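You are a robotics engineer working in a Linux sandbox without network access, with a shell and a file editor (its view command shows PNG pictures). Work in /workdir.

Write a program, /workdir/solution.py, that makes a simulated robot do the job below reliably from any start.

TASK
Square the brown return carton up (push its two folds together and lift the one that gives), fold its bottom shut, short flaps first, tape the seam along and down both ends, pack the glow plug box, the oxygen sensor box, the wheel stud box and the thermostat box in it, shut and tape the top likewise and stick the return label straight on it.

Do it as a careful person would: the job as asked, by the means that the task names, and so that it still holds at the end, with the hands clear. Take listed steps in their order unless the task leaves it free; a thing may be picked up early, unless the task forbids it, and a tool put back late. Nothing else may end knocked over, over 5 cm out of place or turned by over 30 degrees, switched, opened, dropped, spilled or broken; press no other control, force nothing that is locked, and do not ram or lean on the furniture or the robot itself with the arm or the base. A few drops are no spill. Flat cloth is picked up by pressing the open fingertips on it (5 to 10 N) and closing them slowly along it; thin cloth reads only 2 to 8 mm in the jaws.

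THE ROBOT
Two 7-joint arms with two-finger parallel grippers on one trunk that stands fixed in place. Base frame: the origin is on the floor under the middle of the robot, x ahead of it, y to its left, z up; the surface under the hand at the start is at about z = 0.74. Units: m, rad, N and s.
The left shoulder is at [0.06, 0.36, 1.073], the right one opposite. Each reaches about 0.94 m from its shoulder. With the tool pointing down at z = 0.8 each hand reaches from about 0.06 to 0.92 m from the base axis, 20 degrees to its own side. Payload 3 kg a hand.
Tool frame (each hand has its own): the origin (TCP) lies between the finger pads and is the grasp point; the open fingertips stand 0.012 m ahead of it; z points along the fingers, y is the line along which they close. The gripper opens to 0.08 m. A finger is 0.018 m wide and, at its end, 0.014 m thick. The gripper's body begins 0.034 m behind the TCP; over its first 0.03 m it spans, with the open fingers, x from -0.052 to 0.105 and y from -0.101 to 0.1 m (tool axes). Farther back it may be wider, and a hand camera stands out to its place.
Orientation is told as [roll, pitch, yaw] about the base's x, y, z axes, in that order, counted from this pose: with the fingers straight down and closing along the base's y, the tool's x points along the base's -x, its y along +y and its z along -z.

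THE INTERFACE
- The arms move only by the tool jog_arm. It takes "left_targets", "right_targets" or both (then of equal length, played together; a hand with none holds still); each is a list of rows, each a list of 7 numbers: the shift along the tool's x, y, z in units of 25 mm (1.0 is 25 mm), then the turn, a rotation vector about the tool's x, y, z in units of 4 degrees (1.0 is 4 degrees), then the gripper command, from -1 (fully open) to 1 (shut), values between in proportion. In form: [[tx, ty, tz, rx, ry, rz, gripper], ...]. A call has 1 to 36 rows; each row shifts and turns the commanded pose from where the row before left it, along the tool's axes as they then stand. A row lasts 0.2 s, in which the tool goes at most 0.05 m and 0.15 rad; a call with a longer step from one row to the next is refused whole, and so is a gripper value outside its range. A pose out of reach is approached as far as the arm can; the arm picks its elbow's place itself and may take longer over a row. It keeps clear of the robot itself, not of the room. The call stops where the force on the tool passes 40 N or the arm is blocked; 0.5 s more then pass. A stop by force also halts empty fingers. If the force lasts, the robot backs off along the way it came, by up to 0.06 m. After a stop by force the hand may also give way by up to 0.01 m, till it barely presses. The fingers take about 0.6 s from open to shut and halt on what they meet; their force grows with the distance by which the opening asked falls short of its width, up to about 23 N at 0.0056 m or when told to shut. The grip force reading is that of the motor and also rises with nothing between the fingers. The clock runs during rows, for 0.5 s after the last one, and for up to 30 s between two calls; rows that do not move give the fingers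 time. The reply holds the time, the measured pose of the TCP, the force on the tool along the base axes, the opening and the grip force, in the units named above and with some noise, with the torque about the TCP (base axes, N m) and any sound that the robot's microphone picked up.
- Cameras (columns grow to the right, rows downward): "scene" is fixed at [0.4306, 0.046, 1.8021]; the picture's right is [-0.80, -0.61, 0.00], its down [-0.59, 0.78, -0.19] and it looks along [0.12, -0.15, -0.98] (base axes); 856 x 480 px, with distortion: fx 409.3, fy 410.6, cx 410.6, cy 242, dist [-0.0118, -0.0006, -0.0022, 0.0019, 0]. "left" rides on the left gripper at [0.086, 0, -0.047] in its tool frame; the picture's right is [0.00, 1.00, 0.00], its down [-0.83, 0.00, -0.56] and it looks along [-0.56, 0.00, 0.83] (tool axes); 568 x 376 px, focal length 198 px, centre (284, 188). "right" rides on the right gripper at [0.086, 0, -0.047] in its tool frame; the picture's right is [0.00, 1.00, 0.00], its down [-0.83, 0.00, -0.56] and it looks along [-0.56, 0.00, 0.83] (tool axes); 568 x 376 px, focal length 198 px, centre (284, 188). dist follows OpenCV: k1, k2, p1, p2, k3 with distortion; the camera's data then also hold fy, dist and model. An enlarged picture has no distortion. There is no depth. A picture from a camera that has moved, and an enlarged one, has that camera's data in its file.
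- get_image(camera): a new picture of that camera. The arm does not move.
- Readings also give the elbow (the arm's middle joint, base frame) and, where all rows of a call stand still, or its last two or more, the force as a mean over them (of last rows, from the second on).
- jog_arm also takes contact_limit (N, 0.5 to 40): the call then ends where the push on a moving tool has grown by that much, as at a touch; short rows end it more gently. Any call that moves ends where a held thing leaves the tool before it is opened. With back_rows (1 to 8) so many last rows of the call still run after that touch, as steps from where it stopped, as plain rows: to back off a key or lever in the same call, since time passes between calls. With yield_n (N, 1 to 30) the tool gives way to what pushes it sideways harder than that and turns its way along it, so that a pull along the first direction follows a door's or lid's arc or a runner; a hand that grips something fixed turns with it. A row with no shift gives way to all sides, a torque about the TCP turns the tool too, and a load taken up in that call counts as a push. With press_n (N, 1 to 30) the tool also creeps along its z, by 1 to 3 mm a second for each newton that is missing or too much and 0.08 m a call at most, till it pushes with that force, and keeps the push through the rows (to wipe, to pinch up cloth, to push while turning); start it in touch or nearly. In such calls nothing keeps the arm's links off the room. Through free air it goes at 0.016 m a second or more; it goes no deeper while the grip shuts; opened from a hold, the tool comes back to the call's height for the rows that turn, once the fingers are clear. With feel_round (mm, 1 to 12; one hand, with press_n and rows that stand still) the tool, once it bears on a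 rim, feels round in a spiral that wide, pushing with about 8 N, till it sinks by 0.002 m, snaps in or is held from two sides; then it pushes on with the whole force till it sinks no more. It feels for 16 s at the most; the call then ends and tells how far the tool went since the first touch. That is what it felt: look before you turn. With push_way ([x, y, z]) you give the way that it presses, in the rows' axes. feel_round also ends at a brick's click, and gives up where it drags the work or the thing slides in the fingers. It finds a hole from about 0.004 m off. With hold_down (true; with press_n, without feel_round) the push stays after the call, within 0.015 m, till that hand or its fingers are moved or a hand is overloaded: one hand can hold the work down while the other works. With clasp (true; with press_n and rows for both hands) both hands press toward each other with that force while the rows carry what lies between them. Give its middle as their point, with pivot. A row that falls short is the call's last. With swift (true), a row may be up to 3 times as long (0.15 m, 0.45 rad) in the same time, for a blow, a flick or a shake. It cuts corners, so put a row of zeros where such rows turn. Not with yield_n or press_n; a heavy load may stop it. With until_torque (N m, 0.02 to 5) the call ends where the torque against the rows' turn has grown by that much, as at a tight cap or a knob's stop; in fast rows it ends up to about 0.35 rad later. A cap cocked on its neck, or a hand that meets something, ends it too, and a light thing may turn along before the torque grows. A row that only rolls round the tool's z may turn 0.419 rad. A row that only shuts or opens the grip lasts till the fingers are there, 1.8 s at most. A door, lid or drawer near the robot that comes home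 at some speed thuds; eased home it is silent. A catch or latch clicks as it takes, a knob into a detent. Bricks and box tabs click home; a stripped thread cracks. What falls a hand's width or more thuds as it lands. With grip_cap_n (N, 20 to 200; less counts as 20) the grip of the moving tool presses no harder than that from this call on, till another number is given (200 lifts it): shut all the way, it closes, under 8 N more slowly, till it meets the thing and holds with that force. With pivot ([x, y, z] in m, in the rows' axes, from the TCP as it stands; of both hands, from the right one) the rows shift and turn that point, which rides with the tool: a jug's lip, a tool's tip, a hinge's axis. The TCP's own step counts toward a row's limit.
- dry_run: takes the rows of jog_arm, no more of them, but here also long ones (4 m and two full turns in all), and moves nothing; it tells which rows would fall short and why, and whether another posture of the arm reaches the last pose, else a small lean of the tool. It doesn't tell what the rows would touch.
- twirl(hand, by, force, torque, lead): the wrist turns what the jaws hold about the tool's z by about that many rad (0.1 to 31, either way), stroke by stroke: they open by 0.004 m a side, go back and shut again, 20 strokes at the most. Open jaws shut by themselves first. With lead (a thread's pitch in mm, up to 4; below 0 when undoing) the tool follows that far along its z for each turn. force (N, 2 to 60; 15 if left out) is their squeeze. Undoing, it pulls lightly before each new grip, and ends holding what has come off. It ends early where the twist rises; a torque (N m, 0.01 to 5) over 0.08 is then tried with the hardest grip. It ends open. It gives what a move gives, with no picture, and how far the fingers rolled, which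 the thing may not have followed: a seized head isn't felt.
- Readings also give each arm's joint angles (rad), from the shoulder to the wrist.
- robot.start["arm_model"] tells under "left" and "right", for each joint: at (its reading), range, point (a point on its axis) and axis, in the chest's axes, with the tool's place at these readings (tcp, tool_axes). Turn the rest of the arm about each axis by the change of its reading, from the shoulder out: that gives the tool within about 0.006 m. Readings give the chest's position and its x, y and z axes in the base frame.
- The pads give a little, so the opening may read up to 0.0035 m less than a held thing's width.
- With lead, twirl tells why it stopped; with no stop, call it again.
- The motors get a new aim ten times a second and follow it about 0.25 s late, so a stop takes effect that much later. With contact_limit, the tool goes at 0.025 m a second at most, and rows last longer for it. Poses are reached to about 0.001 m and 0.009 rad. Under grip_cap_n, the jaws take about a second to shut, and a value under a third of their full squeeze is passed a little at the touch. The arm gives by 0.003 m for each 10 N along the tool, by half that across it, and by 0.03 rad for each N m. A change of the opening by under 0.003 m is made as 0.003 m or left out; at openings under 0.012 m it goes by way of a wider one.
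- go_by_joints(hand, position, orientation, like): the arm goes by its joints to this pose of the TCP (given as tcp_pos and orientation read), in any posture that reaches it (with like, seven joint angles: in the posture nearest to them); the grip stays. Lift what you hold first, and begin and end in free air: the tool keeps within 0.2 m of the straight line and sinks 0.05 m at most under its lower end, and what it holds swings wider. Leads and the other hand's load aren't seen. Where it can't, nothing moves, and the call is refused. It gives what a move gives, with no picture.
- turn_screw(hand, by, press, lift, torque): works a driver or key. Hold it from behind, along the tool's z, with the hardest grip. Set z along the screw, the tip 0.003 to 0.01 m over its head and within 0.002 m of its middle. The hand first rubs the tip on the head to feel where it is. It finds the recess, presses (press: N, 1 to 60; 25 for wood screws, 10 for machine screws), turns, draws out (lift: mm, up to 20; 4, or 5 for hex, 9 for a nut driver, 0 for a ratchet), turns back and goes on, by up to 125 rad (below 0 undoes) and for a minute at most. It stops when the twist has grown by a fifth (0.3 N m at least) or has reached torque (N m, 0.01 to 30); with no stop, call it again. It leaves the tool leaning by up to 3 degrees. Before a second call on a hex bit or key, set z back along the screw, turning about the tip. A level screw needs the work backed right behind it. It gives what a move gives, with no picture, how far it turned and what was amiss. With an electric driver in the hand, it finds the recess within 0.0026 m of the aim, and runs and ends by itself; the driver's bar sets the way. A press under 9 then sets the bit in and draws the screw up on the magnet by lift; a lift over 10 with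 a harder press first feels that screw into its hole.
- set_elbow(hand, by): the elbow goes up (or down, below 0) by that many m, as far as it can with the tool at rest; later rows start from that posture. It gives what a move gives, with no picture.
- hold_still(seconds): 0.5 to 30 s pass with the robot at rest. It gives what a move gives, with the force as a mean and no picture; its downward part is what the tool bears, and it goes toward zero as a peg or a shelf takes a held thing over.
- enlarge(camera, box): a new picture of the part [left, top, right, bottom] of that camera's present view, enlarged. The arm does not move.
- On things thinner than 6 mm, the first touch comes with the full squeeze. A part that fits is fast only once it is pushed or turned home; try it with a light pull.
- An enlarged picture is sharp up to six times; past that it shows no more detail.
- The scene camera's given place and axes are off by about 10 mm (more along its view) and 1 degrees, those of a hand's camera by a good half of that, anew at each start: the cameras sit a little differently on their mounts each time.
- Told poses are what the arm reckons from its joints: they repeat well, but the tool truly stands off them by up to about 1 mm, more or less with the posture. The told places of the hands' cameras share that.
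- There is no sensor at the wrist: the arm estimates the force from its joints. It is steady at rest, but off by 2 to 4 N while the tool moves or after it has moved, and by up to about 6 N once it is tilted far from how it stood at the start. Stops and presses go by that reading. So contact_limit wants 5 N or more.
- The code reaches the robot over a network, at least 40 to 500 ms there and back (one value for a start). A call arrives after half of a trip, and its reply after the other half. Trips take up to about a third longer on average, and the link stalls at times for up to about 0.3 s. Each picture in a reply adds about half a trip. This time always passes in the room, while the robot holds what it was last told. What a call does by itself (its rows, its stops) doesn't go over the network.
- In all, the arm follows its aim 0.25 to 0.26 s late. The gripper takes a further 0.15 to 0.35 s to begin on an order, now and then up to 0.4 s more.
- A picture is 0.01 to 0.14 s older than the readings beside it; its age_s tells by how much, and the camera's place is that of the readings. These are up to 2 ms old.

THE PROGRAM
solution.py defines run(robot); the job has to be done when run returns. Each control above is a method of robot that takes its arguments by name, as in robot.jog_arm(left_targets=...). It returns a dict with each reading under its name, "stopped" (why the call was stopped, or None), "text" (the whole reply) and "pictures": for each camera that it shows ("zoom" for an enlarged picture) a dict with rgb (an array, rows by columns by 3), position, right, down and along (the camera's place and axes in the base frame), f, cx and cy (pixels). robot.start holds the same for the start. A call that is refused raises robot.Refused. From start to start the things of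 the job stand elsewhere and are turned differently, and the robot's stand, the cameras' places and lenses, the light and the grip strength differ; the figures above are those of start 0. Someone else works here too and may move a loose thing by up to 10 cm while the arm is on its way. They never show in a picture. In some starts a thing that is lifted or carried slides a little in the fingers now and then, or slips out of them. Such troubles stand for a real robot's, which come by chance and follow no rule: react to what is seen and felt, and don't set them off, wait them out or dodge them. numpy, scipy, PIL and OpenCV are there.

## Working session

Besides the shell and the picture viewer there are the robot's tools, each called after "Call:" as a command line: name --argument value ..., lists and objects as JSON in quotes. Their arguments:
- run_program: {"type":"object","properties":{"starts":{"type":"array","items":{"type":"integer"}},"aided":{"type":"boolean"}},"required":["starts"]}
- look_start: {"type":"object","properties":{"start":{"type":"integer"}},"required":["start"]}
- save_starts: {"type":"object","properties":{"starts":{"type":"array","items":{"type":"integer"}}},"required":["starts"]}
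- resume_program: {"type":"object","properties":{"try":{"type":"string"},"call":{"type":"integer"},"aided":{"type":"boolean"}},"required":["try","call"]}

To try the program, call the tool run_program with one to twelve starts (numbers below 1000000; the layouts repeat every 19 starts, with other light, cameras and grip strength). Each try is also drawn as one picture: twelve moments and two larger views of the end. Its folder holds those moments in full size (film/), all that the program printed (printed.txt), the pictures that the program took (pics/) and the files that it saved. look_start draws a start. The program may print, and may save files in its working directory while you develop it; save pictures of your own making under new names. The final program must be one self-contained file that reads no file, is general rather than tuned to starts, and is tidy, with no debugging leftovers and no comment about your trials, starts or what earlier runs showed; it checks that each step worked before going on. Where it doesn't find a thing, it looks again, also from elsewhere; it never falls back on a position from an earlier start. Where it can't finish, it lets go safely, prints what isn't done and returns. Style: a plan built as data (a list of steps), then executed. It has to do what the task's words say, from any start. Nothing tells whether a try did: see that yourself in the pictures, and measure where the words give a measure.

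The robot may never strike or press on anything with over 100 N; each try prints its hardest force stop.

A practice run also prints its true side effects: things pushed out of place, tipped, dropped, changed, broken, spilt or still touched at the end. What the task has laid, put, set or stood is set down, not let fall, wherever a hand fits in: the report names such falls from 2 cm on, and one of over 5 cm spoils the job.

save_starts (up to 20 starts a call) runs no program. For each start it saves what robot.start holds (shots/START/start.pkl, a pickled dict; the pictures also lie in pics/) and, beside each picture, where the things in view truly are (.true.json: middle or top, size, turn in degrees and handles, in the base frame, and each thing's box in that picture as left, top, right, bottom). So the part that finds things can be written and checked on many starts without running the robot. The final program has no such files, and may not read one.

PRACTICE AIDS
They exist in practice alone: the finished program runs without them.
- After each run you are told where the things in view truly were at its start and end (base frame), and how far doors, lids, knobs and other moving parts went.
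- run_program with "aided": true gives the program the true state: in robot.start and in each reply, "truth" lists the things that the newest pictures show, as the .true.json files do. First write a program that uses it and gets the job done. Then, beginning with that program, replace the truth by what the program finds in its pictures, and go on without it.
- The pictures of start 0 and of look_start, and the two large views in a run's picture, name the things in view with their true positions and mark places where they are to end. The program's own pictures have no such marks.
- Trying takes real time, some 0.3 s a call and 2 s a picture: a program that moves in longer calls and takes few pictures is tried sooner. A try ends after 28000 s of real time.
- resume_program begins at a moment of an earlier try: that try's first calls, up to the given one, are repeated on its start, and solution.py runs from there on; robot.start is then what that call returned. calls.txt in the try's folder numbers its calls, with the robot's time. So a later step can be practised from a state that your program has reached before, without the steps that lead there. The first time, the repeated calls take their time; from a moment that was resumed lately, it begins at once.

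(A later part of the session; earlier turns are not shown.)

```bash
cd /workdir/src && cat b_1poses.py b_2room.py
```

```text
# ---------------------------------------------------------------- the things and the hand poses for them

LENGTH, WIDTH, FLAP = 0.124, 0.089, 0.086
MIDDLE_TO_FLAP_END, MIDDLE_TO_SHUT = 0.136, 0.052
RIM = {'bottom': 0.1865, 'top': 0.103}
FLOOR, LID = 0.004, 0.106
SHIFT, LONG_PITCH = 0.10, -22
CARRYING = {'left': 0.26, 'right': 0.38}
BOXES = {'glow plug box': (0.100, 0.042, 0.028), 'oxygen sensor box': (0.090, 0.050, 0.045),
         'wheel stud box': (0.050, 0.060, 0.040), 'thermostat box': (0.056, 0.056, 0.050)}
Berth = namedtuple('Berth', 'pitch off_centre x y roll')
BERTHS = {'glow plug box': Berth(22, 0.0, 0.008, 0.061, 30), 'oxygen sensor box': Berth(9, 0.0, -0.006, -0.062, -25),
          'wheel stud box': Berth(12, 0.014, -0.009, 0.003, 0), 'thermostat box': Berth(22, -0.016, 0.029, 0.003, 0)}
PUSHING = ((2, 0.015), (3, 0.015), (4, 0.015), (6, 0.012), (8, 0.009), (12, 0.006), (16, 0.004))
LIFTING = ((22, 0.003), (30, 0.002), (40, 0.001), (50, 0), (60, 0), (70, 0), (80, 0), (88, 0, 0.01), (95, 0, 0.012))
GENTLE, FIRM, TAPE_FORCE = 20, 200, 9
ANY_GRASP = ((0, 0.0), (20, 0.0), (0, 0.01), (0, -0.01))
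SPLAY = {'short': dict(left=85, right=85), 'long': dict(left=100, right=78)}
GUN_PARTS = ((0.036, 0.009, (0.108, 0.066, 0.058)), (0.036, 0.009, (0.066, 0.108, 0.058)),
             (-0.088, -0.017, (0.13, 0.03, 0.045)), (0.115, -0.04, (0.08, 0.05, 0.056)))
ROLLER, HANDLE, ROLLER_RADIUS = np.array([0.1415, -0.0505, 0.0]), np.array([-0.050, -0.017, -0.002]), 0.012
CAMERA, SIGHT = np.array([0.086, 0.0, -0.047]), 22
GUN_GRASP = upright(0, -20)
WAY_TO_TAPING = [[-0.2, 0.0, 0.0, 2.0, 0.0, 1.15, -0.2], [-1.03, -0.09, 0.95, 2.09, -0.62, 1.24, -0.65],
                 [-1.8, -0.2, 1.83, 2.19, -1.2, 1.3, -1.11], [-1.83, 1.15, 1.49, 2.23, -1.85, -0.02, -2.02]]


def sin(degrees):
    return np.sin(degrees * D)


def cos(degrees):
    return np.cos(degrees * D)


def edge_pose(blank, hand, y, z, lean):
    """Shut fingers across the blank's length, their inner edge at (y, z), leaning outward."""
    R = upright(-90 * SIDE[hand], -lean)
    return blank.tips(np.array([0, y, z]) + R[:, 0] * 0.009, R, 0.0)


def sliding_pose(blank, hand, z, lean):
    """Shut fingers on the flat carton; to reach farther the left hand leans toward its shoulder."""
    if hand == 'left' and lean:
        return blank.tips([-0.03, 0.06, z + 0.009 * sin(lean)], upright(135, lean), 0.0)
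    return blank.tips([0, -0.1 + 0.1 * SIDE[hand], z], upright(-90 * SIDE[hand], 2), 0.0)


def squaring_poses(blank, angle, squeeze=0.0, below=0.008):
    """Both hands at the folds when the end walls have risen by the angle."""
    shift = -SHIFT * np.clip((angle - 20) / 60, 0, 1)
    lean, z = np.interp(angle, [55, 75], [2, 8]), np.interp(angle, [55, 70], [0.0033, 0.007])
    block = np.array([0.040 * cos(lean) - 0.058 * sin(lean), z + 0.058 * cos(lean) + 0.040 * sin(lean)])
    give = max(0, block[0] + 0.004 / sin(angle) - (block[1] - 0.004) / np.tan(angle * D)) if angle > 30 else 0
    left = edge_pose(blank, 'left', 0.121 + give - squeeze + shift, z, lean)
    right = edge_pose(blank, 'right', -0.122 - 0.17 * cos(angle) - 0.002 * sin(angle) + squeeze + shift,
                      0.004 + 0.17 * sin(angle) - below, np.interp(angle, [70, 95], [0, 10]))
    return left, right


def hook_pose(blank, angle, press):
    """The right hand on the risen fold: fingertips on the end wall, the gripper's body on the top wall."""
    lean = min(angle - 105, 20)
    rise = min(0.058 * cos(lean) - 0.022 * sin(lean), 0.058 * cos(lean) - 0.043 * sin(lean))
    z = 0.008 + 0.17 * sin(angle) - rise - press
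    return edge_pose(blank, 'right', -0.12 - 0.004 / sin(angle) - (z - 0.004) / np.tan(angle * D) - SHIFT, z, -lean)


def clasp_pose(hand, off):
    """Fingertips on an end wall of the standing carton, or off it by so much, from the carton's middle."""
    side, lean = SIDE[hand], 86
    R = turn(EY * -35 * D) @ axes([0, -side * sin(lean), -cos(lean)], side * EX)
    return Pose([-0.055, side * (LENGTH + off), 0.015] - R[:, 2] * TIP, R, 0.03)


def pinch_pose(gap, back=0.0):
    """The left hand on the left short flap of the lying carton, or back from it by so much, from the carton's middle."""
    return Pose([-0.125 - back, LENGTH - 0.002, 0.012], upright(180, 70), gap)


def rolled_pose(carton, middle, roll, pose):
    """Where a pose on the carton gets to when the carton's middle is at that height and it has rolled away from the robot."""
    R = turn(EY * roll * D)
    return carton.pose(UP * middle + R @ pose.p, R @ pose.R, pose.gap)


def flap_pose(carton, hand, kind, rim, angle, radius, lean, gap=OPEN, face=1, along=0.0, pitch=0.0):
    """The hand's inner finger on a flap at this angle (0 upright, 90 shut), on its outer face or (face -1) its inner."""
    side = SIDE[hand]
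    out = side * EY if kind == 'short' else -side * EX
    hinge = out * (LENGTH - 0.002) + UP * (rim - 0.0035) if kind == 'short' else out * (WIDTH - 0.002) + UP * rim + EY * along
    up, normal = UP * cos(angle) - out * sin(angle), face * (out * cos(angle) + UP * sin(angle))
    across = out * cos(lean) - UP * sin(lean)
    R = axes(-UP * cos(lean) - out * sin(lean), across * (side if kind == 'short' else -1)) @ turn(EY * pitch * D)
    finger = hinge + up * radius + normal * (0.002 + 0.007 * abs(normal @ across) + 0.009 * abs(normal @ R[:, 0]))
    overhang = (FLAP - radius) * max(0.0, sin(-angle - lean)) * (face > 0)
    return carton.tips(finger + across * (gap / 2 + 0.007 + overhang), R, gap)


def folding_pose(carton, hand, kind, rim, angle, aside=-0.009):
    """A hand that folds a flap in; it leans outward to get under one that is bent out."""
    radius = np.interp(angle, [0, 90, 130], [0.057, 0.044, 0.036])
    stretch = np.interp(carton.o[0], [0.57, 0.65], [0, 1])
    under, over = (18, 29) if kind == 'short' else (27, 29 + 13 * stretch) if hand == 'left' else (12 - 9 * stretch, 29 - 13 * stretch)
    lean = np.interp(angle, [-30, 50], [under if rim == RIM['top'] else 5, over])
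    return flap_pose(carton, hand, kind, rim, angle, radius, lean, np.interp(angle, [-30, 0], [0.0, OPEN]),
                     along=aside * SIDE[hand], pitch=LONG_PITCH * (kind == 'long'))


def keeper_pose(carton, z):
    """The left hand with its body across both short top flaps at that height, and its shut fingers between them."""
    return carton.pose([-0.056, 0, z - 0.034], upright(0, -3), 0.0)


def splay_pose(carton, hand, kind, angle):
    return flap_pose(carton, hand, kind, RIM['top'], angle, 0.062, np.interp(angle, [-50, 0], [0, 12]),
                     np.interp(angle, [-60, -20], [0.036, OPEN]), face=-1, along=-0.009 * SIDE[hand], pitch=LONG_PITCH * (kind == 'long'))


def seam_pose(carton, z, y=0.072, lean=25):
    """An open hand with one fingertip on each side of the seam, leaning to the left or, below 0, to the right."""
    return carton.tips([0, y, z + 0.009 * sin(abs(lean))], upright(90 if lean < 0 else -90, -abs(lean)), OPEN)


def gun_pose(carton, y, z, tilt):
    """The right hand when the gun's roller is at (y, z) over the seam and its handle tilts to the left."""
    head, side = -(cos(tilt) * UP + sin(tilt) * EY), sin(tilt) * UP - cos(tilt) * EY
    G = np.column_stack([head, side, np.cross(head, side)])
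    return carton.pose(np.array([0, y, z]) + G @ (HANDLE - ROLLER), G @ GUN_GRASP, 0.0)


def box_grasps(box, pitch, off_centre):
    """The ways to take a box from above, with the opening to come in with."""
    length, width, height = box.size
    return [box.frame.shifted(0, 0, yaw).pose([-off_centre, 0, height - 0.001], upright(0, pitch), min(OPEN, across + 0.02))
            for yaw, across in ((0, width), (90, length), (180, width), (270, length)) if across < 0.07]


def inside_pose(carton, x, y, z, pitch, roll=0.0, gap=None):
    """The left hand in the open carton, its camera on the far side; a positive roll raises its left end."""
    return carton.pose([x, y, z], turn(EX * roll * D) @ upright(180, pitch), gap)


def label_pose(label, x, z, gap, tilt=40):
    """Fingers that close in the upright plane of the label's length, their tips at (x, z)."""
    return label.tips([x, 0, z], axes([cos(tilt), 0, -sin(tilt)], UP), gap)


def dab_pose(label, x, y, z, gap=0.0):
    """The right hand's fingertips on a spot of the label, leaning away from the hand that holds it."""
    return label.tips([x, y, z + 0.009 * sin(22)], upright(180, -22), gap)


def lookout_pose(hand, spot, height, yaw=0, steepest=15):
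    """The open hand with its camera at that height and the spot well in view, from as nearly above as the arm reaches."""
    for pitch in range(steepest, -25, -5):
        R = upright(yaw, pitch)
        sight = R @ [-sin(SIGHT), 0, cos(SIGHT)]
        pose = Pose(spot + sight * (TABLE + height - spot[2]) / sight[2] - R @ CAMERA, R, OPEN)
        if reach_room(hand, pose) > 0.04:
            break
    return within_reach(hand, pose.moved(EX * max(0.0, 0.36 - pose.p[0])))


# ---------------------------------------------------------------- room for the hands

def lattice(xs, ys, zs):
    return np.stack(np.meshgrid(xs, ys, zs), -1).reshape(-1, 3)


PALM = np.vstack([lattice([-0.022, 0.022], np.linspace(-0.101, 0.101, 11), [-0.034, -0.06, -0.09]),
                  lattice([-0.056, -0.04], [-0.03, 0, 0.03], [-0.046, -0.085]),
                  lattice([0.045, 0.072, 0.09, 0.111], [-0.022, 0, 0.022], [-0.049, -0.086]),
                  lattice([-0.045, 0, 0.045], [-0.045, 0, 0.045], [-0.12, -0.16, -0.2])])


def hand_points(pose):
    """Points on the outside of a hand."""
    half = pose.gap / 2
    fingers = [lattice([-0.009, 0.009], [-half - thick, half + thick], [z]) for z, thick in ((TIP, 0.014), (-0.008, 0.018), (-0.025, 0.026))]
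    return np.vstack([PALM] + fingers) @ pose.R.T + pose.p


class Block:
    """Something box-shaped that stands on the table, perhaps leaning along its x by so much for each metre of height."""

    def __init__(self, frame, size, lean=0.0):
        self.frame, self.size, self.lean = frame, np.array(size, float), lean

    def distance(self, points):
        """How far the nearest of the points is from it; below 0 when one is inside."""
        local = self.frame.local(points)
        out = np.abs(local - local[:, 2:] * self.lean * EX) - self.size * [0.5, 0.5, 1]
        return (np.linalg.norm(np.maximum(out, 0), axis=1) + np.minimum(out.max(axis=1), 0)).min()

    def corners(self):
        return self.frame.place(lattice([-0.5, 0.5], [-0.5, 0.5], [0, 1]) * self.size)

    def outline(self):
        """Points round its foot."""
        points = lattice(np.linspace(-0.5, 0.5, 9), np.linspace(-0.5, 0.5, 9), [0])
        return self.frame.place(points[np.abs(points).max(axis=1) > 0.49] * self.size)

    def gap_to(self, other):
        return min(self.distance(other.outline()), other.distance(self.outline()))


def clearance(poses, blocks):
    """The least room that the hand has at any of the poses."""
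    points = np.vstack([hand_points(pose) for pose in poses])
    return min((block.distance(points) for block in blocks), default=1.0)
```

```bash
cd /workdir/src && cat b_3sight.py b_4finders.py
```

```text
# ---------------------------------------------------------------- cameras

class View:
    """A hand camera's picture, its told place and axes corrected by a shift and a turn, with the colour that the table has in it."""

    def __init__(self, picture, correction=np.zeros(6), table=None):
        self.rgb, self.table = picture['rgb'], table
        told = np.column_stack([picture['right'], picture['down'], picture['along']])
        self.eye, self.R = picture['position'] + told @ correction[:3], told @ turn(correction[3:])
        self.focal, self.centre = picture['f'], np.array([picture['cx'], picture['cy']]) - 0.5
        self.size = np.array(self.rgb.shape[1::-1])

    def slopes(self, points):
        seen = (points - self.eye) @ self.R
        return np.clip(seen[..., :2] / np.maximum(seen[..., 2:], 1e-3), -3, 3)

    def pixels(self, points):
        return self.slopes(points) * self.focal + self.centre

    def rays(self, pixels):
        rays = np.column_stack([(pixels - self.centre) / self.focal, np.ones(len(pixels))]) @ self.R.T
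        return rays / np.linalg.norm(rays, axis=1, keepdims=True)

    def shows(self, points):
        """Whether the points are in the picture and not behind the hand's own open fingers."""
        pixels, (across, ahead) = self.pixels(points), np.moveaxis(self.slopes(points), -1, 0)
        hidden = (ahead > 0.75) | (ahead > 0.24) & (np.abs(across) > 0.26) & (np.abs(across) < 0.45 + ahead)
        return ((pixels >= 0) & (pixels <= self.size - 1)).all(axis=-1) & ~hidden

    def sample(self, points):
        """The colours at a grid of points."""
        return cv2.remap(self.rgb, self.pixels(points).astype(np.float32), None, cv2.INTER_LINEAR).astype(np.float32)


def grid(origin, along, across, reach, cell):
    """A square grid of points about the origin."""
    ticks = np.arange(-round(reach / cell), round(reach / cell) + 1) * cell
    return origin + ticks[:, None, None] * along + ticks[None, :, None] * across


PAD = [(0, 12), (8.3, 12), (8.3, -4.5), (0, -4.5)]
FINGER = [(8.3, 12), (13.2, 12), (13.2, -4.5), (21, -15), (14.5, -15), (7.5, -4.5), (8.3, -4.5)]


def find_finger(view, pose, side):
    """Looks for the black pad in one of the hand's own white fingers; gives a point on it and its pixel."""
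    cell, half = 0.0003, 73
    pattern = np.zeros((2 * half + 1,) * 2, np.float32)
    for shape, shade in ((PAD, -1), (FINGER, 1)):
        cv2.fillPoly(pattern, [np.int32((np.array(shape) * [side, 1] * 0.001 / cell + half) * 16)], shade, shift=4)
    counted = np.where(pattern != 0, 1, 0.4 * cv2.dilate(np.abs(pattern), np.ones((17, 1)))).astype(np.float32)
    face = pose.p + pose.R @ [0.0075, side * pose.gap / 2, -0.001]
    points = grid(face, pose.R[:, 2], pose.R[:, 1], 0.05, cell)
    shades = np.log(view.sample(points).mean(axis=2) + 20)
    match = np.nan_to_num(cv2.matchTemplate(shades, pattern, cv2.TM_CCOEFF_NORMED, mask=counted), posinf=0)
    row, column = np.unravel_index(match.argmax(), match.shape)
    to_edge = pose.R[:, 1] * side * 0.008
    return face + to_edge, view.pixels(points[row + half, column + half] + to_edge)


def matching_spots(pictures):
    """For each two pictures, the pixels at which they show the same small features."""
    sift = cv2.SIFT_create(contrastThreshold=0.02, enable_precise_upscale=True)
    features = [(picture, *sift.detectAndCompute(cv2.cvtColor(picture['rgb'], cv2.COLOR_RGB2GRAY), None)) for picture in pictures]
    for (one, spots, looks), (other, other_spots, other_looks) in combinations(features, 2):
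        pixels = np.array([(spots[best.queryIdx].pt, other_spots[best.trainIdx].pt) for best, second
                           in cv2.BFMatcher().knnMatch(looks, other_looks, k=2) if best.distance < 0.7 * second.distance]).reshape(-1, 2, 2)
        yield one, other, pixels[np.linalg.norm(pixels[:, 0] - pixels[:, 1], axis=1) > 4]


def camera_correction(shots):
    """The shift and turn of a camera that put its fingers where it sees them and make the rays to matching features meet, and how many do."""
    pairs, correction = list(matching_spots([picture for picture, _ in shots])), np.zeros(6)

    def ray_misses(correction):
        for one, other, pixels in pairs:
            one, other = View(one, correction), View(other, correction)
            normals = np.cross(other.eye - one.eye, one.rays(pixels[:, 0]))
            yield from (normals * other.rays(pixels[:, 1])).sum(axis=1) / np.linalg.norm(normals, axis=1) * one.focal

    def misses(correction, fingers, tolerance):
        off = [(View(shots[0][0], correction).pixels(point) - pixel) / 0.05 for point, pixel in fingers]
        return np.concatenate(off + [correction[:3] / 0.008, correction[3:] / (0.6 * D), np.arctan(np.fromiter(ray_misses(correction), float) / tolerance)])

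    for tolerance in (2.0, 0.7):
        sightings = [[find_finger(View(picture, correction), pose, side) for picture, pose in shots] for side in (1, -1)]
        fingers = [(seen[0][0], np.median([pixel for _, pixel in seen], axis=0)) for seen in sightings]
        correction = least_squares(misses, correction, x_scale=0.01, args=(fingers, tolerance)).x
    return correction, sum(abs(miss) < 0.6 for miss in ray_misses(correction))


Colour = namedtuple('Colour', 'hue spread strength')
COLOURS = {'glow plug box': Colour(-140, 25, 0.3), 'oxygen sensor box': Colour(122, 23, 0.33), 'wheel stud box': Colour(-46, 16, 0.72),
           'thermostat box': Colour(-78, 10, 0.7), 'red': Colour(-7, 14, 0.65), 'board': Colour(-55, 17, 0.33)}


def tints(rgb):
    """The logarithms of red and of blue over green."""
    shades = np.log(rgb + 4)
    return shades[..., ::2] - shades[..., 1:2]


def table_colour(view):
    strip = lattice(np.linspace(0.57, 0.8, 24), np.linspace(-0.7, 0.3, 101), [TABLE])[None]
    colours = view.sample(strip)[view.shows(strip)]
    return np.median(colours[np.linalg.norm(tints(colours), axis=1) < 0.25], axis=0)


class Map:
    """A view redrawn from above, as it falls on a level over the table; its colours count from the table's."""

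    def __init__(self, view, middle, height, reach, cell):
        self.eye, self.cell = view.eye, cell
        self.points = grid(np.array([middle[0], middle[1], TABLE + height]), EX, EY, reach, cell)
        self.shown = view.shows(self.points)
        rgb = cv2.GaussianBlur(view.sample(self.points), (0, 0), 0.7)
        self.tint, self.light = tints(rgb) - tints(view.table), rgb.mean(axis=2) / view.table.mean()
        self.strength = np.linalg.norm(self.tint, axis=2)

    def coloured(self, name, strictness=1.0):
        colour = COLOURS[name]
        hue = np.arctan2(self.tint[..., 1], self.tint[..., 0]) / D
        return (np.abs(wrap(hue - colour.hue)) < colour.spread) & (self.strength > colour.strength * strictness) & self.shown

    def smoothed(self, mask, how, width):
        brush = cv2.getStructuringElement(cv2.MORPH_ELLIPSE, (2 * round(width / self.cell / 2) + 1,) * 2)
        return cv2.morphologyEx(np.uint8(mask), how, brush) > 0

    def patches(self, mask, least, convex=False):
        """The connected parts of a mask that have at least that area, with their holes filled, the largest first."""
        found = cv2.findContours(np.uint8(mask), cv2.RETR_EXTERNAL, cv2.CHAIN_APPROX_SIMPLE)[0]
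        found = sorted((c for c in found if cv2.contourArea(c) * self.cell ** 2 > least), key=cv2.contourArea, reverse=True)
        return [cv2.fillPoly(np.zeros(mask.shape, np.uint8), [cv2.convexHull(c) if convex else c], 1) > 0 for c in found]

    def rectangle(self, patch):
        """The middle of the rectangle round a patch and the heading of its long side."""
        (x, y), (a, b), yaw = cv2.minAreaRect(np.float32(self.points[patch][:, :2]))
        return x, y, yaw + 90 * (b > a)

    def draw(self, parts):
        """The cells that convex parts, each given by its corners, would cover."""
        mask, corner = np.zeros(self.shown.shape, np.uint8), self.points[0, 0]
        for part in parts:
            spots = self.eye + (part - self.eye) * (corner[2] - self.eye[2]) / np.minimum(part[:, 2:] - self.eye[2], -0.01)
            cv2.fillConvexPoly(mask, cv2.convexHull(np.int32((spots - corner)[:, 1::-1] / self.cell * 16)), 1, shift=4)
        return mask

    def fit(self, patch, shape, guess, steps):
        """The values that make a shape cover the patch best, and the share that both then have in common."""
        seen, shown = np.uint8(patch & self.shown), np.uint8(self.shown)

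        def misfit(values):
            drawn = self.draw(shape(*values)) & shown
            return 1 - cv2.countNonZero(drawn & seen) / max(1, cv2.countNonZero(drawn | seen))

        values = np.array(guess, float)
        for scale in (1, 0.4, -0.2):
            simplex = np.vstack([values, values + np.diag(steps) * scale])
            values = minimize(misfit, values, method='Nelder-Mead', options=dict(initial_simplex=simplex, xatol=1, fatol=3e-5)).x
        return values, 1 - misfit(values)


# ---------------------------------------------------------------- finding the things

BLANK = np.array([(x, y, z) for x in (-0.135, 0.135) for y, z in ((-0.2865, 0.011), (0.118, 0.003))])
LABEL = lattice([-0.057, 0.057], [-0.038, 0.038], [0])
FEEDER_HEIGHT = 0.075
HUB = np.array([0.0375, 0.0095, 0.054])
GUN_RED = [HUB + 0.037 * np.column_stack([cos(np.arange(0, 360, 15)), sin(np.arange(0, 360, 15)), np.zeros(24)]),
           lattice([-0.151, -0.025], [-0.028, -0.006], [0.016, 0.039])]
WHOLE_TABLE = (0.65, -0.15), 0.75


def rigid(*parts):
    """The shape of parts that lie at some place and heading."""
    return lambda x, y, yaw: [Frame((x, y), yaw).place(part) for part in parts]


def best_of(findings, least):
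    share, found = max(findings, key=lambda finding: finding[0], default=(0, None))
    return found if share > least else None


def spots_of(view, height, least, most, pick):
    """The middles of the patches of about the right area that pick marks anywhere on the table."""
    chart = Map(view, WHOLE_TABLE[0], height, WHOLE_TABLE[1], 0.0025)
    return [chart.points[patch].mean(axis=0) for patch in chart.patches(pick(chart), least) if patch.sum() * chart.cell ** 2 < most]


def paper(chart):
    return chart.smoothed((chart.light > 1.45) & (chart.strength < 0.3), cv2.MORPH_CLOSE, 0.005)


def box_colour(name, strictness=1.0):
    return lambda chart: chart.smoothed(chart.smoothed(chart.coloured(name, strictness), cv2.MORPH_OPEN, 0.002), cv2.MORPH_CLOSE, 0.016)


def find_box(view, name, near, floor=0.0, least=0.87, strictness=1.0):
    """The box near a spot, on whichever face it lies; if it does not stand out, its colour is taken more strictly."""
    chart, findings = Map(view, near, floor + 0.04, 0.11, 0.0006), []
    length, width, height = BOXES[name]
    shown, counted = chart.shown, (chart.strength < 0.2) & (chart.light > 0.3) & (chart.light < 1.45)
    counted[::2, ::2] = True  # What may be print or a dim side counts only a quarter as much as bare table.
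    for patch in chart.patches(box_colour(name, strictness)(chart), 0.0009, convex=True):
        x, y, yaw = chart.rectangle(patch)
        chart.shown = shown & (patch | counted)
        for favour, size in ((0.04, (length, width, height)), (0, (length, height, width)), (0, (width, height, length))):
            shape = rigid(lattice([-0.5, 0.5], [-0.5, 0.5], [0, 1]) * size + UP * floor)
            for quarter in (0, 90) if size[0] < 0.07 else (0,):
                values, share = chart.fit(patch, shape, (x, y, yaw + quarter), (0.004, 0.004, 6))
                if view.shows(shape(*values)[0]).all():
                    findings.append((share + favour, Block(Frame(values, values[2]), size)))
    return best_of(findings, least) or (find_box(view, name, near, floor, least, strictness + 0.2) if strictness < 1.5 else None)


def bare_board(chart):
    return chart.smoothed(chart.smoothed(chart.coloured('board') & (chart.strength < 0.7), cv2.MORPH_CLOSE, 0.012), cv2.MORPH_OPEN, 0.012)


def find_blank(view, near):
    """The flat carton near a spot, its origin in the middle of its left long wall."""
    chart, findings = Map(view, near, 0.01, 0.33, 0.001), []
    for patch in chart.patches(bare_board(chart), 0.05):
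        x, y, yaw = chart.rectangle(patch)
        guess = Frame((x, y), wrap(yaw - 90, 180)).shifted(0, -BLANK[:, 1].mean())
        values, share = chart.fit(patch, rigid(BLANK), (*guess.o[:2], guess.yaw), (0.008, 0.008, 3))
        findings.append((share, Frame(values, values[2])))
    return best_of(findings, 0.85)


def find_label(view, near, height=FEEDER_HEIGHT):
    """The label near a spot, its x along its length."""
    chart, findings = Map(view, near, height, 0.12, 0.0006), []
    for patch in chart.patches(paper(chart), 0.005):
        patch = chart.smoothed(patch, cv2.MORPH_OPEN, 0.012)
        if patch.any():
            values, share = chart.fit(patch, rigid(LABEL + UP * height), chart.rectangle(patch), (0.003, 0.003, 3))
            findings.append((share, Frame(values, wrap(values[2], 180))))
    return best_of(findings, 0.88)


def find_label_on_feeder(view, near):
    label = find_label(view, near)
    if label is None:
        return None
    chart = Map(view, label.at(0.072, 0), FEEDER_HEIGHT, 0.006, 0.002)
    return label if np.median(chart.light) < 0.8 and np.median(chart.strength) < 0.3 else None


def hub_spots(view):
    def hub(chart):
        return chart.smoothed(chart.smoothed(chart.coloured('red'), cv2.MORPH_CLOSE, 0.008), cv2.MORPH_OPEN, 0.056)
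    return spots_of(view, HUB[2], 0.002, 0.007, hub)


def find_gun(view, near):
    """The tape gun whose red hub is near a spot."""
    chart = Map(view, near, HUB[2], 0.22, 0.001)
    red, shape = chart.smoothed(chart.coloured('red'), cv2.MORPH_CLOSE, 0.004), rigid(*GUN_RED)
    guesses = [(*Frame(near, yaw).at(*-HUB)[:2], yaw) for yaw in range(-180, 180, 5)]
    guess = max(guesses, key=lambda values: (chart.draw(shape(*values)) & red).sum())
    red &= chart.smoothed(chart.draw(shape(*guess)), cv2.MORPH_DILATE, 0.03)
    values, share = chart.fit(red, shape, guess, (0.004, 0.004, 3))
    gun = Frame(values, values[2])
    return gun if share > 0.75 and view.shows(np.array([gun.at(*HUB), gun.at(-0.09, -0.017, 0.04)])).all() else None


def find_poster(view, front):
    """The large sheet that leans back at the far side of the table."""
    chart = Map(view, WHOLE_TABLE[0], 0, WHOLE_TABLE[1], 0.0025)
    ahead = (np.abs(chart.points[..., 0] - front - 0.45) < 0.2) & (np.abs(chart.points[..., 1] + 0.25) < 0.5)
    for patch in chart.patches(chart.smoothed(paper(chart), cv2.MORPH_OPEN, 0.005) & ahead, 0.012)[:1]:
        points = chart.points[patch]
        left, right = (points[np.argmin(points @ [1, -0.6 * side, 0])] for side in SIDE.values())
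        foot = Frame((left + right) / 2, np.arctan2(right[0] - left[0], left[1] - right[1]) / D)
        return Block(foot.shifted(0.1, 0), (0.2, np.linalg.norm(left - right), 0.28), lean=0.38)


def find_table(view, side):
    """How near the table's top comes and how far to that side it goes; the floor is browner than it."""
    chart = Map(view, view.eye, 0, 0.6, 0.005)
    x, y = chart.points[:, 0, 0], chart.points[0, :, 1]
    brown = np.clip(chart.tint @ [1, -1] - 0.09, -0.09, 0.09) * (chart.shown & (chart.strength < 0.33) & (chart.light < 1.5))
    front = x[np.argmax(np.cumsum(brown[:, np.abs(y + 0.2) < 0.45].sum(axis=1) + 0.01)[x < 0.7])]
    return front, y[::side][np.argmin(np.cumsum(brown[(x > front) & (x < front + 0.25)].sum(axis=0)[::side]))]


def lying_shape(ahead):
    """The carton on its side, open toward the robot, its top face shifted to the left by skew."""
    def shape(x, y, yaw, skew):
        corners = lattice([-MIDDLE_TO_FLAP_END, ahead], [-LENGTH, LENGTH], [0, 2 * WIDTH])
        return [Frame((x, y), yaw).place(corners + (corners[:, 2:] / WIDTH - 1) * skew * EY)]
    return shape, ()


def standing_shape(end, *flaps):
    """The standing carton with its left, right, near and far flap at about these angles, its far wall shifted to the left by skew."""
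    rim, play = RIM[end], np.where(np.array(flaps) < 20, 30, 10)

    def shape(x, y, yaw, skew, *angles):
        parts = [lattice([-WIDTH, WIDTH], [-LENGTH, LENGTH], [0, rim])]
        for out, angle in zip((EY, -EY, -EX, EX), np.clip(angles, flaps - play, flaps + play)):
            hinge = (out + np.outer([-1, 1], np.cross(UP, out))) * [WIDTH - 0.006, LENGTH - 0.006, 0] + out * 0.005 + UP * (rim - 0.002)
            parts.append(np.vstack([hinge, hinge + FLAP * (UP * cos(angle) - out * sin(angle))]))
        return [Frame((x, y), yaw).place(part + part[:, :1] / WIDTH * skew * EY) for part in parts]
    return shape, flaps


STATES = {'tube': lying_shape(MIDDLE_TO_FLAP_END), 'bottom open': standing_shape('bottom', 0, 0, 0, 0),
          'bottom half shut': standing_shape('bottom', 90, 90, 0, 0), 'bottom folded': standing_shape('bottom', 90, 90, 50, 50),
          'bottom taped': standing_shape('bottom', 90, 90, 90, 90), 'on its side': lying_shape(MIDDLE_TO_SHUT),
          'top open': standing_shape('top', 0, 0, 0, 0), 'top wide open': standing_shape('top', -45, -45, -53, -41),
          'top half shut': standing_shape('top', 60, 60, -53, -41), 'top folded': standing_shape('top', 90, 90, 50, 50),
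          'top taped': standing_shape('top', 90, 90, 90, 90)}


def find_carton(view, near, shape, flaps, others):
    """The carton in some shape near a frame: its frame, how well the shape fits, its skew and the angles of its flaps."""
    chart = Map(view, near.o, 0.15, 0.36, 0.0015)
    board = chart.smoothed(chart.smoothed(chart.coloured('board'), cv2.MORPH_CLOSE, 0.006), cv2.MORPH_OPEN, 0.003)
    chart.shown &= ~chart.smoothed(chart.draw([block.corners() for block in others]), cv2.MORPH_DILATE, 0.008)
    for hull in chart.patches(board & chart.shown, 0.015, convex=True)[:1]:
        board |= chart.smoothed(hull, cv2.MORPH_DILATE, 0.004) & chart.smoothed(board | (chart.light < 0.5), cv2.MORPH_CLOSE, 0.006) & (chart.light < 0.6)
    for patch in chart.patches(board & chart.shown, 0.025)[:1]:
        drawn = chart.draw(shape(*near.o[:2], near.yaw, 0, *flaps)) > 0
        x, y, _ = near.o + chart.points[patch].mean(axis=0) - chart.points[drawn].mean(axis=0)
        values, share = chart.fit(patch, shape, (x, y, near.yaw, 0, *flaps), (0.006, 0.006, 4, 0.004) + (8,) * len(flaps))
        return Frame(values, values[2]), share, values[3], values[4:]
    return near, 0.0, 0.0, flaps
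```

```bash
cd /workdir/src && cat c_1survey.py c_2layout.py
```

```text
# ---------------------------------------------------------------- looking round

CALIBRATION = {'left': ((0.55, 0.25, 0.45, 40, 12), (0.45, 0.35, 0.45, -5, 0), (0.55, 0.2, 0.45, -45, 12), (0.55, 0.14, 0.35, -15, 25), (0.52, 0.2, 0.45, 0, 15)),
               'right': ((0.55, -0.5, 0.45, -30, 12), (0.45, -0.6, 0.45, 15, 0), (0.55, -0.45, 0.45, 50, 12), (0.55, -0.36, 0.35, 20, 25), (0.52, -0.5, 0.45, 0, 15))}
SEARCH = {'left': ((0.13, 0), (0.25, -35), (-0.08, 0), (0.05, 30), (-0.25, -20)), 'right': ((-0.25, 0), (-0.55, 0), (-0.7, 25), (-0.4, -30), (0.0, 20))}


class Job:
    """The robot and what is known about the things so far."""

    def __init__(self, robot):
        self.robot, self.arms = robot, Arms(robot)
        self.cameras, self.ends = {}, {}
        self.front = self.poster = self.label = self.gun = None
        self.blank = self.blank_goal = self.station = self.lying_place = self.carton = None
        self.state = 'flat'
        self.boxes, self.packed, self.taken_from = {}, {}, {}

    def fixtures(self):
        """What has to stay where it is."""
        blocks = [Block(self.label.shifted(0.026, 0), (0.12, 0.118, FEEDER_HEIGHT)), Block(self.label, (0.114, 0.076, FEEDER_HEIGHT))]
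        blocks += [Block(self.gun.shifted(x, y), size) for x, y, size in GUN_PARTS]
        return blocks + [self.poster] * bool(self.poster)

    def things(self, *but):
        return self.fixtures() + [box for name, box in self.boxes.items() if name not in but]


def bring(job, height=0.36, **goals):
    away = {hand: goal for hand, goal in goals.items() if np.linalg.norm(job.arms.aim[hand].p - goal.p) > 0.003}
    if away:
        job.arms.travel(height, **away)


def park(job, *hands):
    bring(job, **{hand: PARK[hand] for hand in hands or SIDE})


def look(job, hand):
    return View(job.robot.get_image(camera=hand)['pictures'][hand], *job.cameras[hand])


def look_at(job, hand, *lookout):
    """A picture of a spot with one hand, the other being out of its way."""
    park(job, *(other for other in SIDE if other != hand))
    bring(job, **{hand: lookout_pose(hand, *lookout)})
    return look(job, hand)


def close_up(job, hand, view, spot, reach):
    """An enlarged picture of the part of a view that lies about a spot."""
    middle, half = view.pixels(spot), view.focal * reach / ((spot - view.eye) @ view.R[:, 2])
    box = np.clip([middle - half, middle + half], 0, view.size)
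    part = View(job.robot.enlarge(camera=hand, box=[int(v) for v in box.ravel()])['pictures']['zoom'], *job.cameras[hand])
    points = grid(spot, EX, EY, reach, reach / 20)
    shared = view.shows(points) & part.shows(points)
    part.table = view.table * (part.sample(points)[shared].sum() + 1) / (view.sample(points)[shared].sum() + 1)
    return part


def calibrate(job):
    """Takes pictures from several sides, to learn how the cameras sit on the hands and where the table's edges are."""
    arms, shots, fronts = job.arms, {hand: [] for hand in SIDE}, []
    for places in zip(*CALIBRATION.values()):
        arms.travel(0.33, **{hand: Pose([x, y, TABLE + z], upright(yaw, pitch), OPEN) for hand, (x, y, z, yaw, pitch) in zip(SIDE, places)})
        for hand in SIDE:
            shots[hand].append((job.robot.get_image(camera=hand)['pictures'][hand], arms.pose(hand).opened(OPEN)))
    for hand, side in SIDE.items():
        correction, agreeing = camera_correction(shots[hand])
        log(hand, agreeing, end=' ')
        if agreeing < 25:
            raise Trouble(f'the pictures of the {hand} camera do not fit together')
        view = View(shots[hand][-1][0], correction)
        view.table = table_colour(view)
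        job.cameras[hand] = correction, view.table
        front, job.ends[hand] = find_table(view, side)
        fronts.append(front)
    job.front = float(np.mean(fronts))


def locate(job, name, hand, last, spots, find, reach):
    """Looks for a thing where it last was, and then from several places over the table."""
    lookouts = [(np.array([job.front + 0.22, y, TABLE]), 0.52, yaw) for y, yaw in SEARCH[hand]]
    for lookout in lookouts if last is None else [(last, 0.32 + reach / 2), *lookouts]:
        view = look_at(job, hand, *lookout)
        for spot in sorted(spots(view), key=lambda spot: np.linalg.norm(spot - lookout[0])):
            found = find(close_up(job, hand, view, spot, reach), spot)
            if found:
                check(job, name, found, lookout[1:] if len(lookout) > 2 and last is not None else '')
                return found
    raise Trouble(f'the {name} is nowhere to be seen')


def locate_box(job, name):
    last = job.boxes[name].frame.o if name in job.boxes else None
    job.boxes[name] = locate(job, name, 'left', last, lambda view: spots_of(view, 0.04, 0.0007, 0.009, box_colour(name)),
                             lambda view, spot: find_box(view, name, spot), 0.1)


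def locate_label(job):
    job.label = locate(job, 'return label', 'left', job.label and job.label.at(0, 0, FEEDER_HEIGHT),
                       lambda view: spots_of(view, FEEDER_HEIGHT, 0.005, 0.012, paper), find_label_on_feeder, 0.12)


def locate_gun(job):
    job.gun = locate(job, 'tape gun', 'right', job.gun and job.gun.o, hub_spots, find_gun, 0.22)


def locate_blank(job):
    job.blank = locate(job, 'flat carton', 'right', job.blank and job.blank.at(0, -0.085),
                       lambda view: spots_of(view, 0.01, 0.05, 0.2, bare_board), find_blank, 0.26)


def survey(job):
    locate_label(job)
    for name in BOXES:
        locate_box(job, name)
    job.poster = find_poster(look_at(job, 'right', np.array([job.front + 0.35, job.ends['left'] - 0.63, TABLE]), 0.52, 0, 5), job.front)
    locate_blank(job)
    locate_gun(job)


def agree(one, other, period=360):
    return np.linalg.norm(one.o - other.o) < 0.008 and abs(wrap(one.yaw - other.yaw, period)) < 7


def see_carton(job, *states):
    """Finds the carton, in whichever of the states fits best, and looks anew for boxes that are no longer where they were."""
    for yaw, steepest in ((0, 5), (35, 0), (-35, 10)):
        watch = {'right': lookout_pose('right', job.carton.at(0, 0, 0.15), 0.56, job.carton.yaw + yaw, steepest),
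                 'left': lookout_pose('left', np.array([job.front + 0.2, 0.24, TABLE]), 0.5) if job.boxes else PARK['left']}
        bring(job, **watch)
        view = look(job, 'right')
        fits = {state: find_carton(view, job.carton, *STATES[state], job.things()) for state in states}
        state = max(fits, key=lambda state: fits[state][1])
        carton, share, skew, angles = fits[state]
        check_carton(job, state, carton, share, skew, angles, {k: round(v[1], 3) for k, v in fits.items() if k != state})
        if share > 0.9 and abs(skew) < 0.014:
            job.carton, job.state = carton, state
            return notice_changes(job)
    raise Trouble('the carton does not have the shape that it should')


def notice_changes(job):
    view = look(job, 'left') if job.boxes else None
    for name, box in list(job.boxes.items()):
        seen = find_box(view, name, box.frame.o, least=0.7)
        if view.shows(box.corners()).all() and not (seen and agree(seen.frame, box.frame, 90)):
            log('changed', name)
            locate_box(job, name)
    park(job)


# ---------------------------------------------------------------- where to work

ORIGIN = Frame((0, 0), 0)
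STATION_X, STATION_Y = (0.485, 0.645), (-0.25, -0.15)


def sheet(x0, x1, y0, y1, z):
    return lattice(np.linspace(x0, x1, 12), np.linspace(y0, y1, 16), [z])


def low_points(poses, *more):
    """The points of the hands at these poses about the origin, and more, that are low enough to meet something."""
    points = np.vstack([ORIGIN.local(hand_points(pose)) for pose in poses] + list(more))
    return points[(points[:, 2] < 0.11) | (points[:, 0] > 0.15)]


def squaring_sweep():
    poses = [pose for stage in ((2, -0.008), (30,), (60,), (95,)) for pose in squaring_poses(ORIGIN, *stage)]
    poses += [rolled_pose(ORIGIN.shifted(0, -SHIFT - 0.01), WIDTH, 0, pinch_pose(0.05, back)) for back in (0, 0.04)]
    return low_points(poses, sheet(-0.14, 0.14, -0.315, 0.135, 0))


def station_sweep():
    rim, poses = RIM['top'], []
    for hand in SIDE:
        poses += [rolled_pose(ORIGIN, MIDDLE_TO_FLAP_END, 0, clasp_pose(hand, off)) for off in (0, 0.02)]
        poses += [splay_pose(ORIGIN, hand, kind, -SPLAY[kind][hand]) for kind in SPLAY]
        poses += [folding_pose(ORIGIN, hand, kind, rim, angle) for kind in SPLAY for angle in (-60, -30, 0, 30)]
    poses += [gun_pose(ORIGIN, LENGTH + y, rim + z, 70) for y, z in ((0.006, -0.045), (0.03, -0.045), (0.07, 0))]
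    gun = sheet(-0.03, 0.03, LENGTH, LENGTH + 0.2, rim - 0.06)
    return low_points(poses, gun, sheet(-0.1, 0.1, -0.135, 0.135, 0), sheet(-0.175, 0.175, -0.21, 0.21, rim - 0.015))


def laying_sweep():
    poses = [rolled_pose(ORIGIN, WIDTH + off, 90, clasp_pose(hand, off)) for hand in SIDE for off in (0, 0.012)]
    poses += [rolled_pose(ORIGIN, WIDTH, 0, pinch_pose(0.05, back)) for back in (0, 0.04)]
    return low_points(poses, sheet(-0.14, 0.06, -0.135, 0.135, 0))


def room_for(points, blocks):
    return min(block.distance(points) for block in blocks)


def in_the_way(job, points):
    return [name for name, box in job.boxes.items() if box.distance(points) < 0.014]


def sliding_sweep(blank, goal):
    return np.vstack([blank.toward(goal, share).place(sheet(-0.136, 0.136, -0.29, 0.12, 0)) for share in (0.25, 0.5, 0.75)])


def rolling_sweep(goal, station):
    tube = goal.shifted(0, -SHIFT - 0.01)
    return np.vstack([tube.toward(station.shifted(-0.1, 0), share).place(sheet(-0.14, 0.14, -0.13, 0.13, 0)) for share in (0.3, 0.6)])


def crowding(lying):
    """How much too near the left wrist comes to the right arm's foot when it takes the lying carton there."""
    return max(0, 0.21 - np.linalg.norm((lying.at(-0.36, LENGTH) - SHOULDER['right'])[:2]))


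def choose_station(job):
    """The spot for the standing carton: in reach of both arms, well on the table and clear of the fixtures."""
    sweep, fixtures = station_sweep(), job.fixtures()

    def merit(station):
        points = station.place(sweep)
        far = np.linalg.norm((station.o - SHOULDER['left'])[:2])
        return (min(room_for(points, fixtures), 0.025) - 2 * max(0, far - 0.775) - 2 * max(0, job.front + 0.125 - station.o[0])
                - 0.06 * np.linalg.norm(station.o[:2] - [0.58, -0.2]) - 0.001 * len(in_the_way(job, points)))

    spots = lattice(np.linspace(*STATION_X, 17), np.linspace(*STATION_Y, 9), [0])
    return max((Frame(spot, np.interp(spot[0], [0.48, 0.55, 0.6, 0.65], [4, 8, 8, 6])) for spot in spots), key=merit)


def choose_lying_place(job):
    """The spot near the station where the carton rests halfway through being turned over."""
    sweep, fixtures = laying_sweep(), job.fixtures()

    def merit(place):
        return (min(room_for(place.place(sweep), fixtures), 0.022) - max(0, job.front + 0.1 - place.o[0]) - crowding(place)
                - 0.05 * np.linalg.norm(job.station.local(place.o) - [0.03, 0, 0]) - 0.0002 * abs(place.yaw - job.station.yaw))

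    offsets = lattice(np.linspace(-0.03, 0.06, 7), np.linspace(-0.04, 0.06, 6), [-15, -10, -5, 0, 5, 10])
    return max((job.station.shifted(*offset) for offset in offsets), key=merit)


def choose_blank_goal(job):
    """The spot near the station where there is room to square the carton up."""
    sweep, fixtures = squaring_sweep(), job.fixtures()

    def merit(goal):
        points = np.vstack([goal.place(sweep), rolling_sweep(goal, job.station)])
        room = min(room_for(points, fixtures), room_for(sliding_sweep(job.blank, goal), fixtures) + 0.015, 0.022)
        reach = reach_room('left', squaring_poses(goal, 95)[0])
        off = job.station.local(goal.o)[:2] - [0.01, 0.09]
        return (room - max(0, 0.02 - reach) - max(0, job.front + 0.11 - goal.at(0, -0.1)[0]) - crowding(goal.shifted(0, -SHIFT))
                - 0.05 * np.linalg.norm(off) - 0.0002 * abs(goal.yaw - job.station.yaw) - 0.002 * len(in_the_way(job, points)))

    offsets = lattice(np.linspace(-0.09, 0.09, 10), np.linspace(-0.04, 0.18, 12), [-20, -15, -10, -5, 0, 5, 10])
    return max((job.station.shifted(*offset) for offset in offsets), key=merit)


def lay_out_work(job):
    job.station = choose_station(job)
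    job.blank_goal, job.lying_place = choose_blank_goal(job), choose_lying_place(job)
    log('station', np.round(job.station.o[:2], 3), 'goal', np.round(job.station.local(job.blank_goal.o)[:2], 2), round(job.blank_goal.yaw), 'lying', np.round(job.station.local(job.lying_place.o)[:2], 2), round(job.lying_place.yaw))


def whole_sweep(job):
    """All the room that the work on the carton still needs."""
    sweeps = [job.station.place(station_sweep()), job.lying_place.place(laying_sweep())]
    if job.state in ('flat', 'tube'):
        sweeps += [job.blank_goal.place(squaring_sweep()), sliding_sweep(job.blank, job.blank_goal), rolling_sweep(job.blank_goal, job.station)]
    return np.vstack(sweeps)


def open_carton(frame):
    return [Block(frame, (2 * WIDTH, 0.38, 0.17)), Block(frame, (0.32, 2 * LENGTH, 0.17))]


def grasp_merit(grasp, others):
    if wrist_room('left', grasp) < 15 or reach_room('left', grasp) < 0.01:
        return -1.0
    return min(clearance([grasp, grasp.raised(0.02)], others), 0.012) + 1e-5 * wrist_room('left', grasp)


def best_grasp(box, others, *styles):
    """The grasp of a box that leaves the most room to the others, and that room."""
    grasps = [grasp for style in styles for grasp in box_grasps(box, *style)]
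    merits = [grasp_merit(grasp, others) for grasp in grasps]
    return grasps[int(np.argmax(merits))], max(merits)


def free_spot(job, name, grasp, sweep):
    """A place near a box where it is out of the way and can be taken up again, and the hand's pose there."""
    box, others = job.boxes[name], job.things(name)
    spots = lattice(np.arange(max(job.front + 0.065, 0.33), 0.9, 0.02), np.arange(-0.1, job.left_end - 0.055, 0.02), [0, 45, -45, 90, -90])
    for x, y, yaw in sorted(spots, key=lambda spot: np.linalg.norm(spot[:2] - box.frame.o[:2]) + 0.0005 * abs(spot[2])):
        there = Block(Frame((x, y), box.frame.yaw + yaw), box.size)
        if x > job.front + 0.42 or min(there.gap_to(other) for other in others) < 0.035 or there.distance(sweep) < 0.028:
            continue
        pose = there.frame.pose(box.frame.local(grasp.p), box.frame.R.T @ grasp.R, grasp.gap)
        if grasp_merit(pose, others) > 0.008 and best_grasp(there, others + open_carton(job.station), BERTHS[name][:2])[1] > 0.008:
            return there, pose
    raise Trouble(f'there is no free place for the {name}')


def next_to_move(job, sweep):
    """The box to move next, if any is in the way or stands too close to be taken for packing."""
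    names = list(job.boxes)
    cramped = [name for k, name in enumerate(names)
               if best_grasp(job.boxes[name], job.things(*names[:k + 1]) + open_carton(job.station), BERTHS[name][:2])[1] < 0.005]
    wanted = in_the_way(job, sweep) + cramped
    if not wanted:
        return None
    room = {name: best_grasp(box, job.things(name), *ANY_GRASP)[1] for name, box in job.boxes.items()}
    name = max(wanted, key=lambda name: (min(room[name], 0.005), job.boxes[name].frame.o[1]))
    if room[name] < 0.003:
        neighbours = [other for other in names if other != name and room[other] > 0.003 and job.boxes[other].gap_to(job.boxes[name]) < 0.06]
        return min(neighbours, key=lambda other: job.boxes[other].gap_to(job.boxes[name]), default=name)
    return name
```

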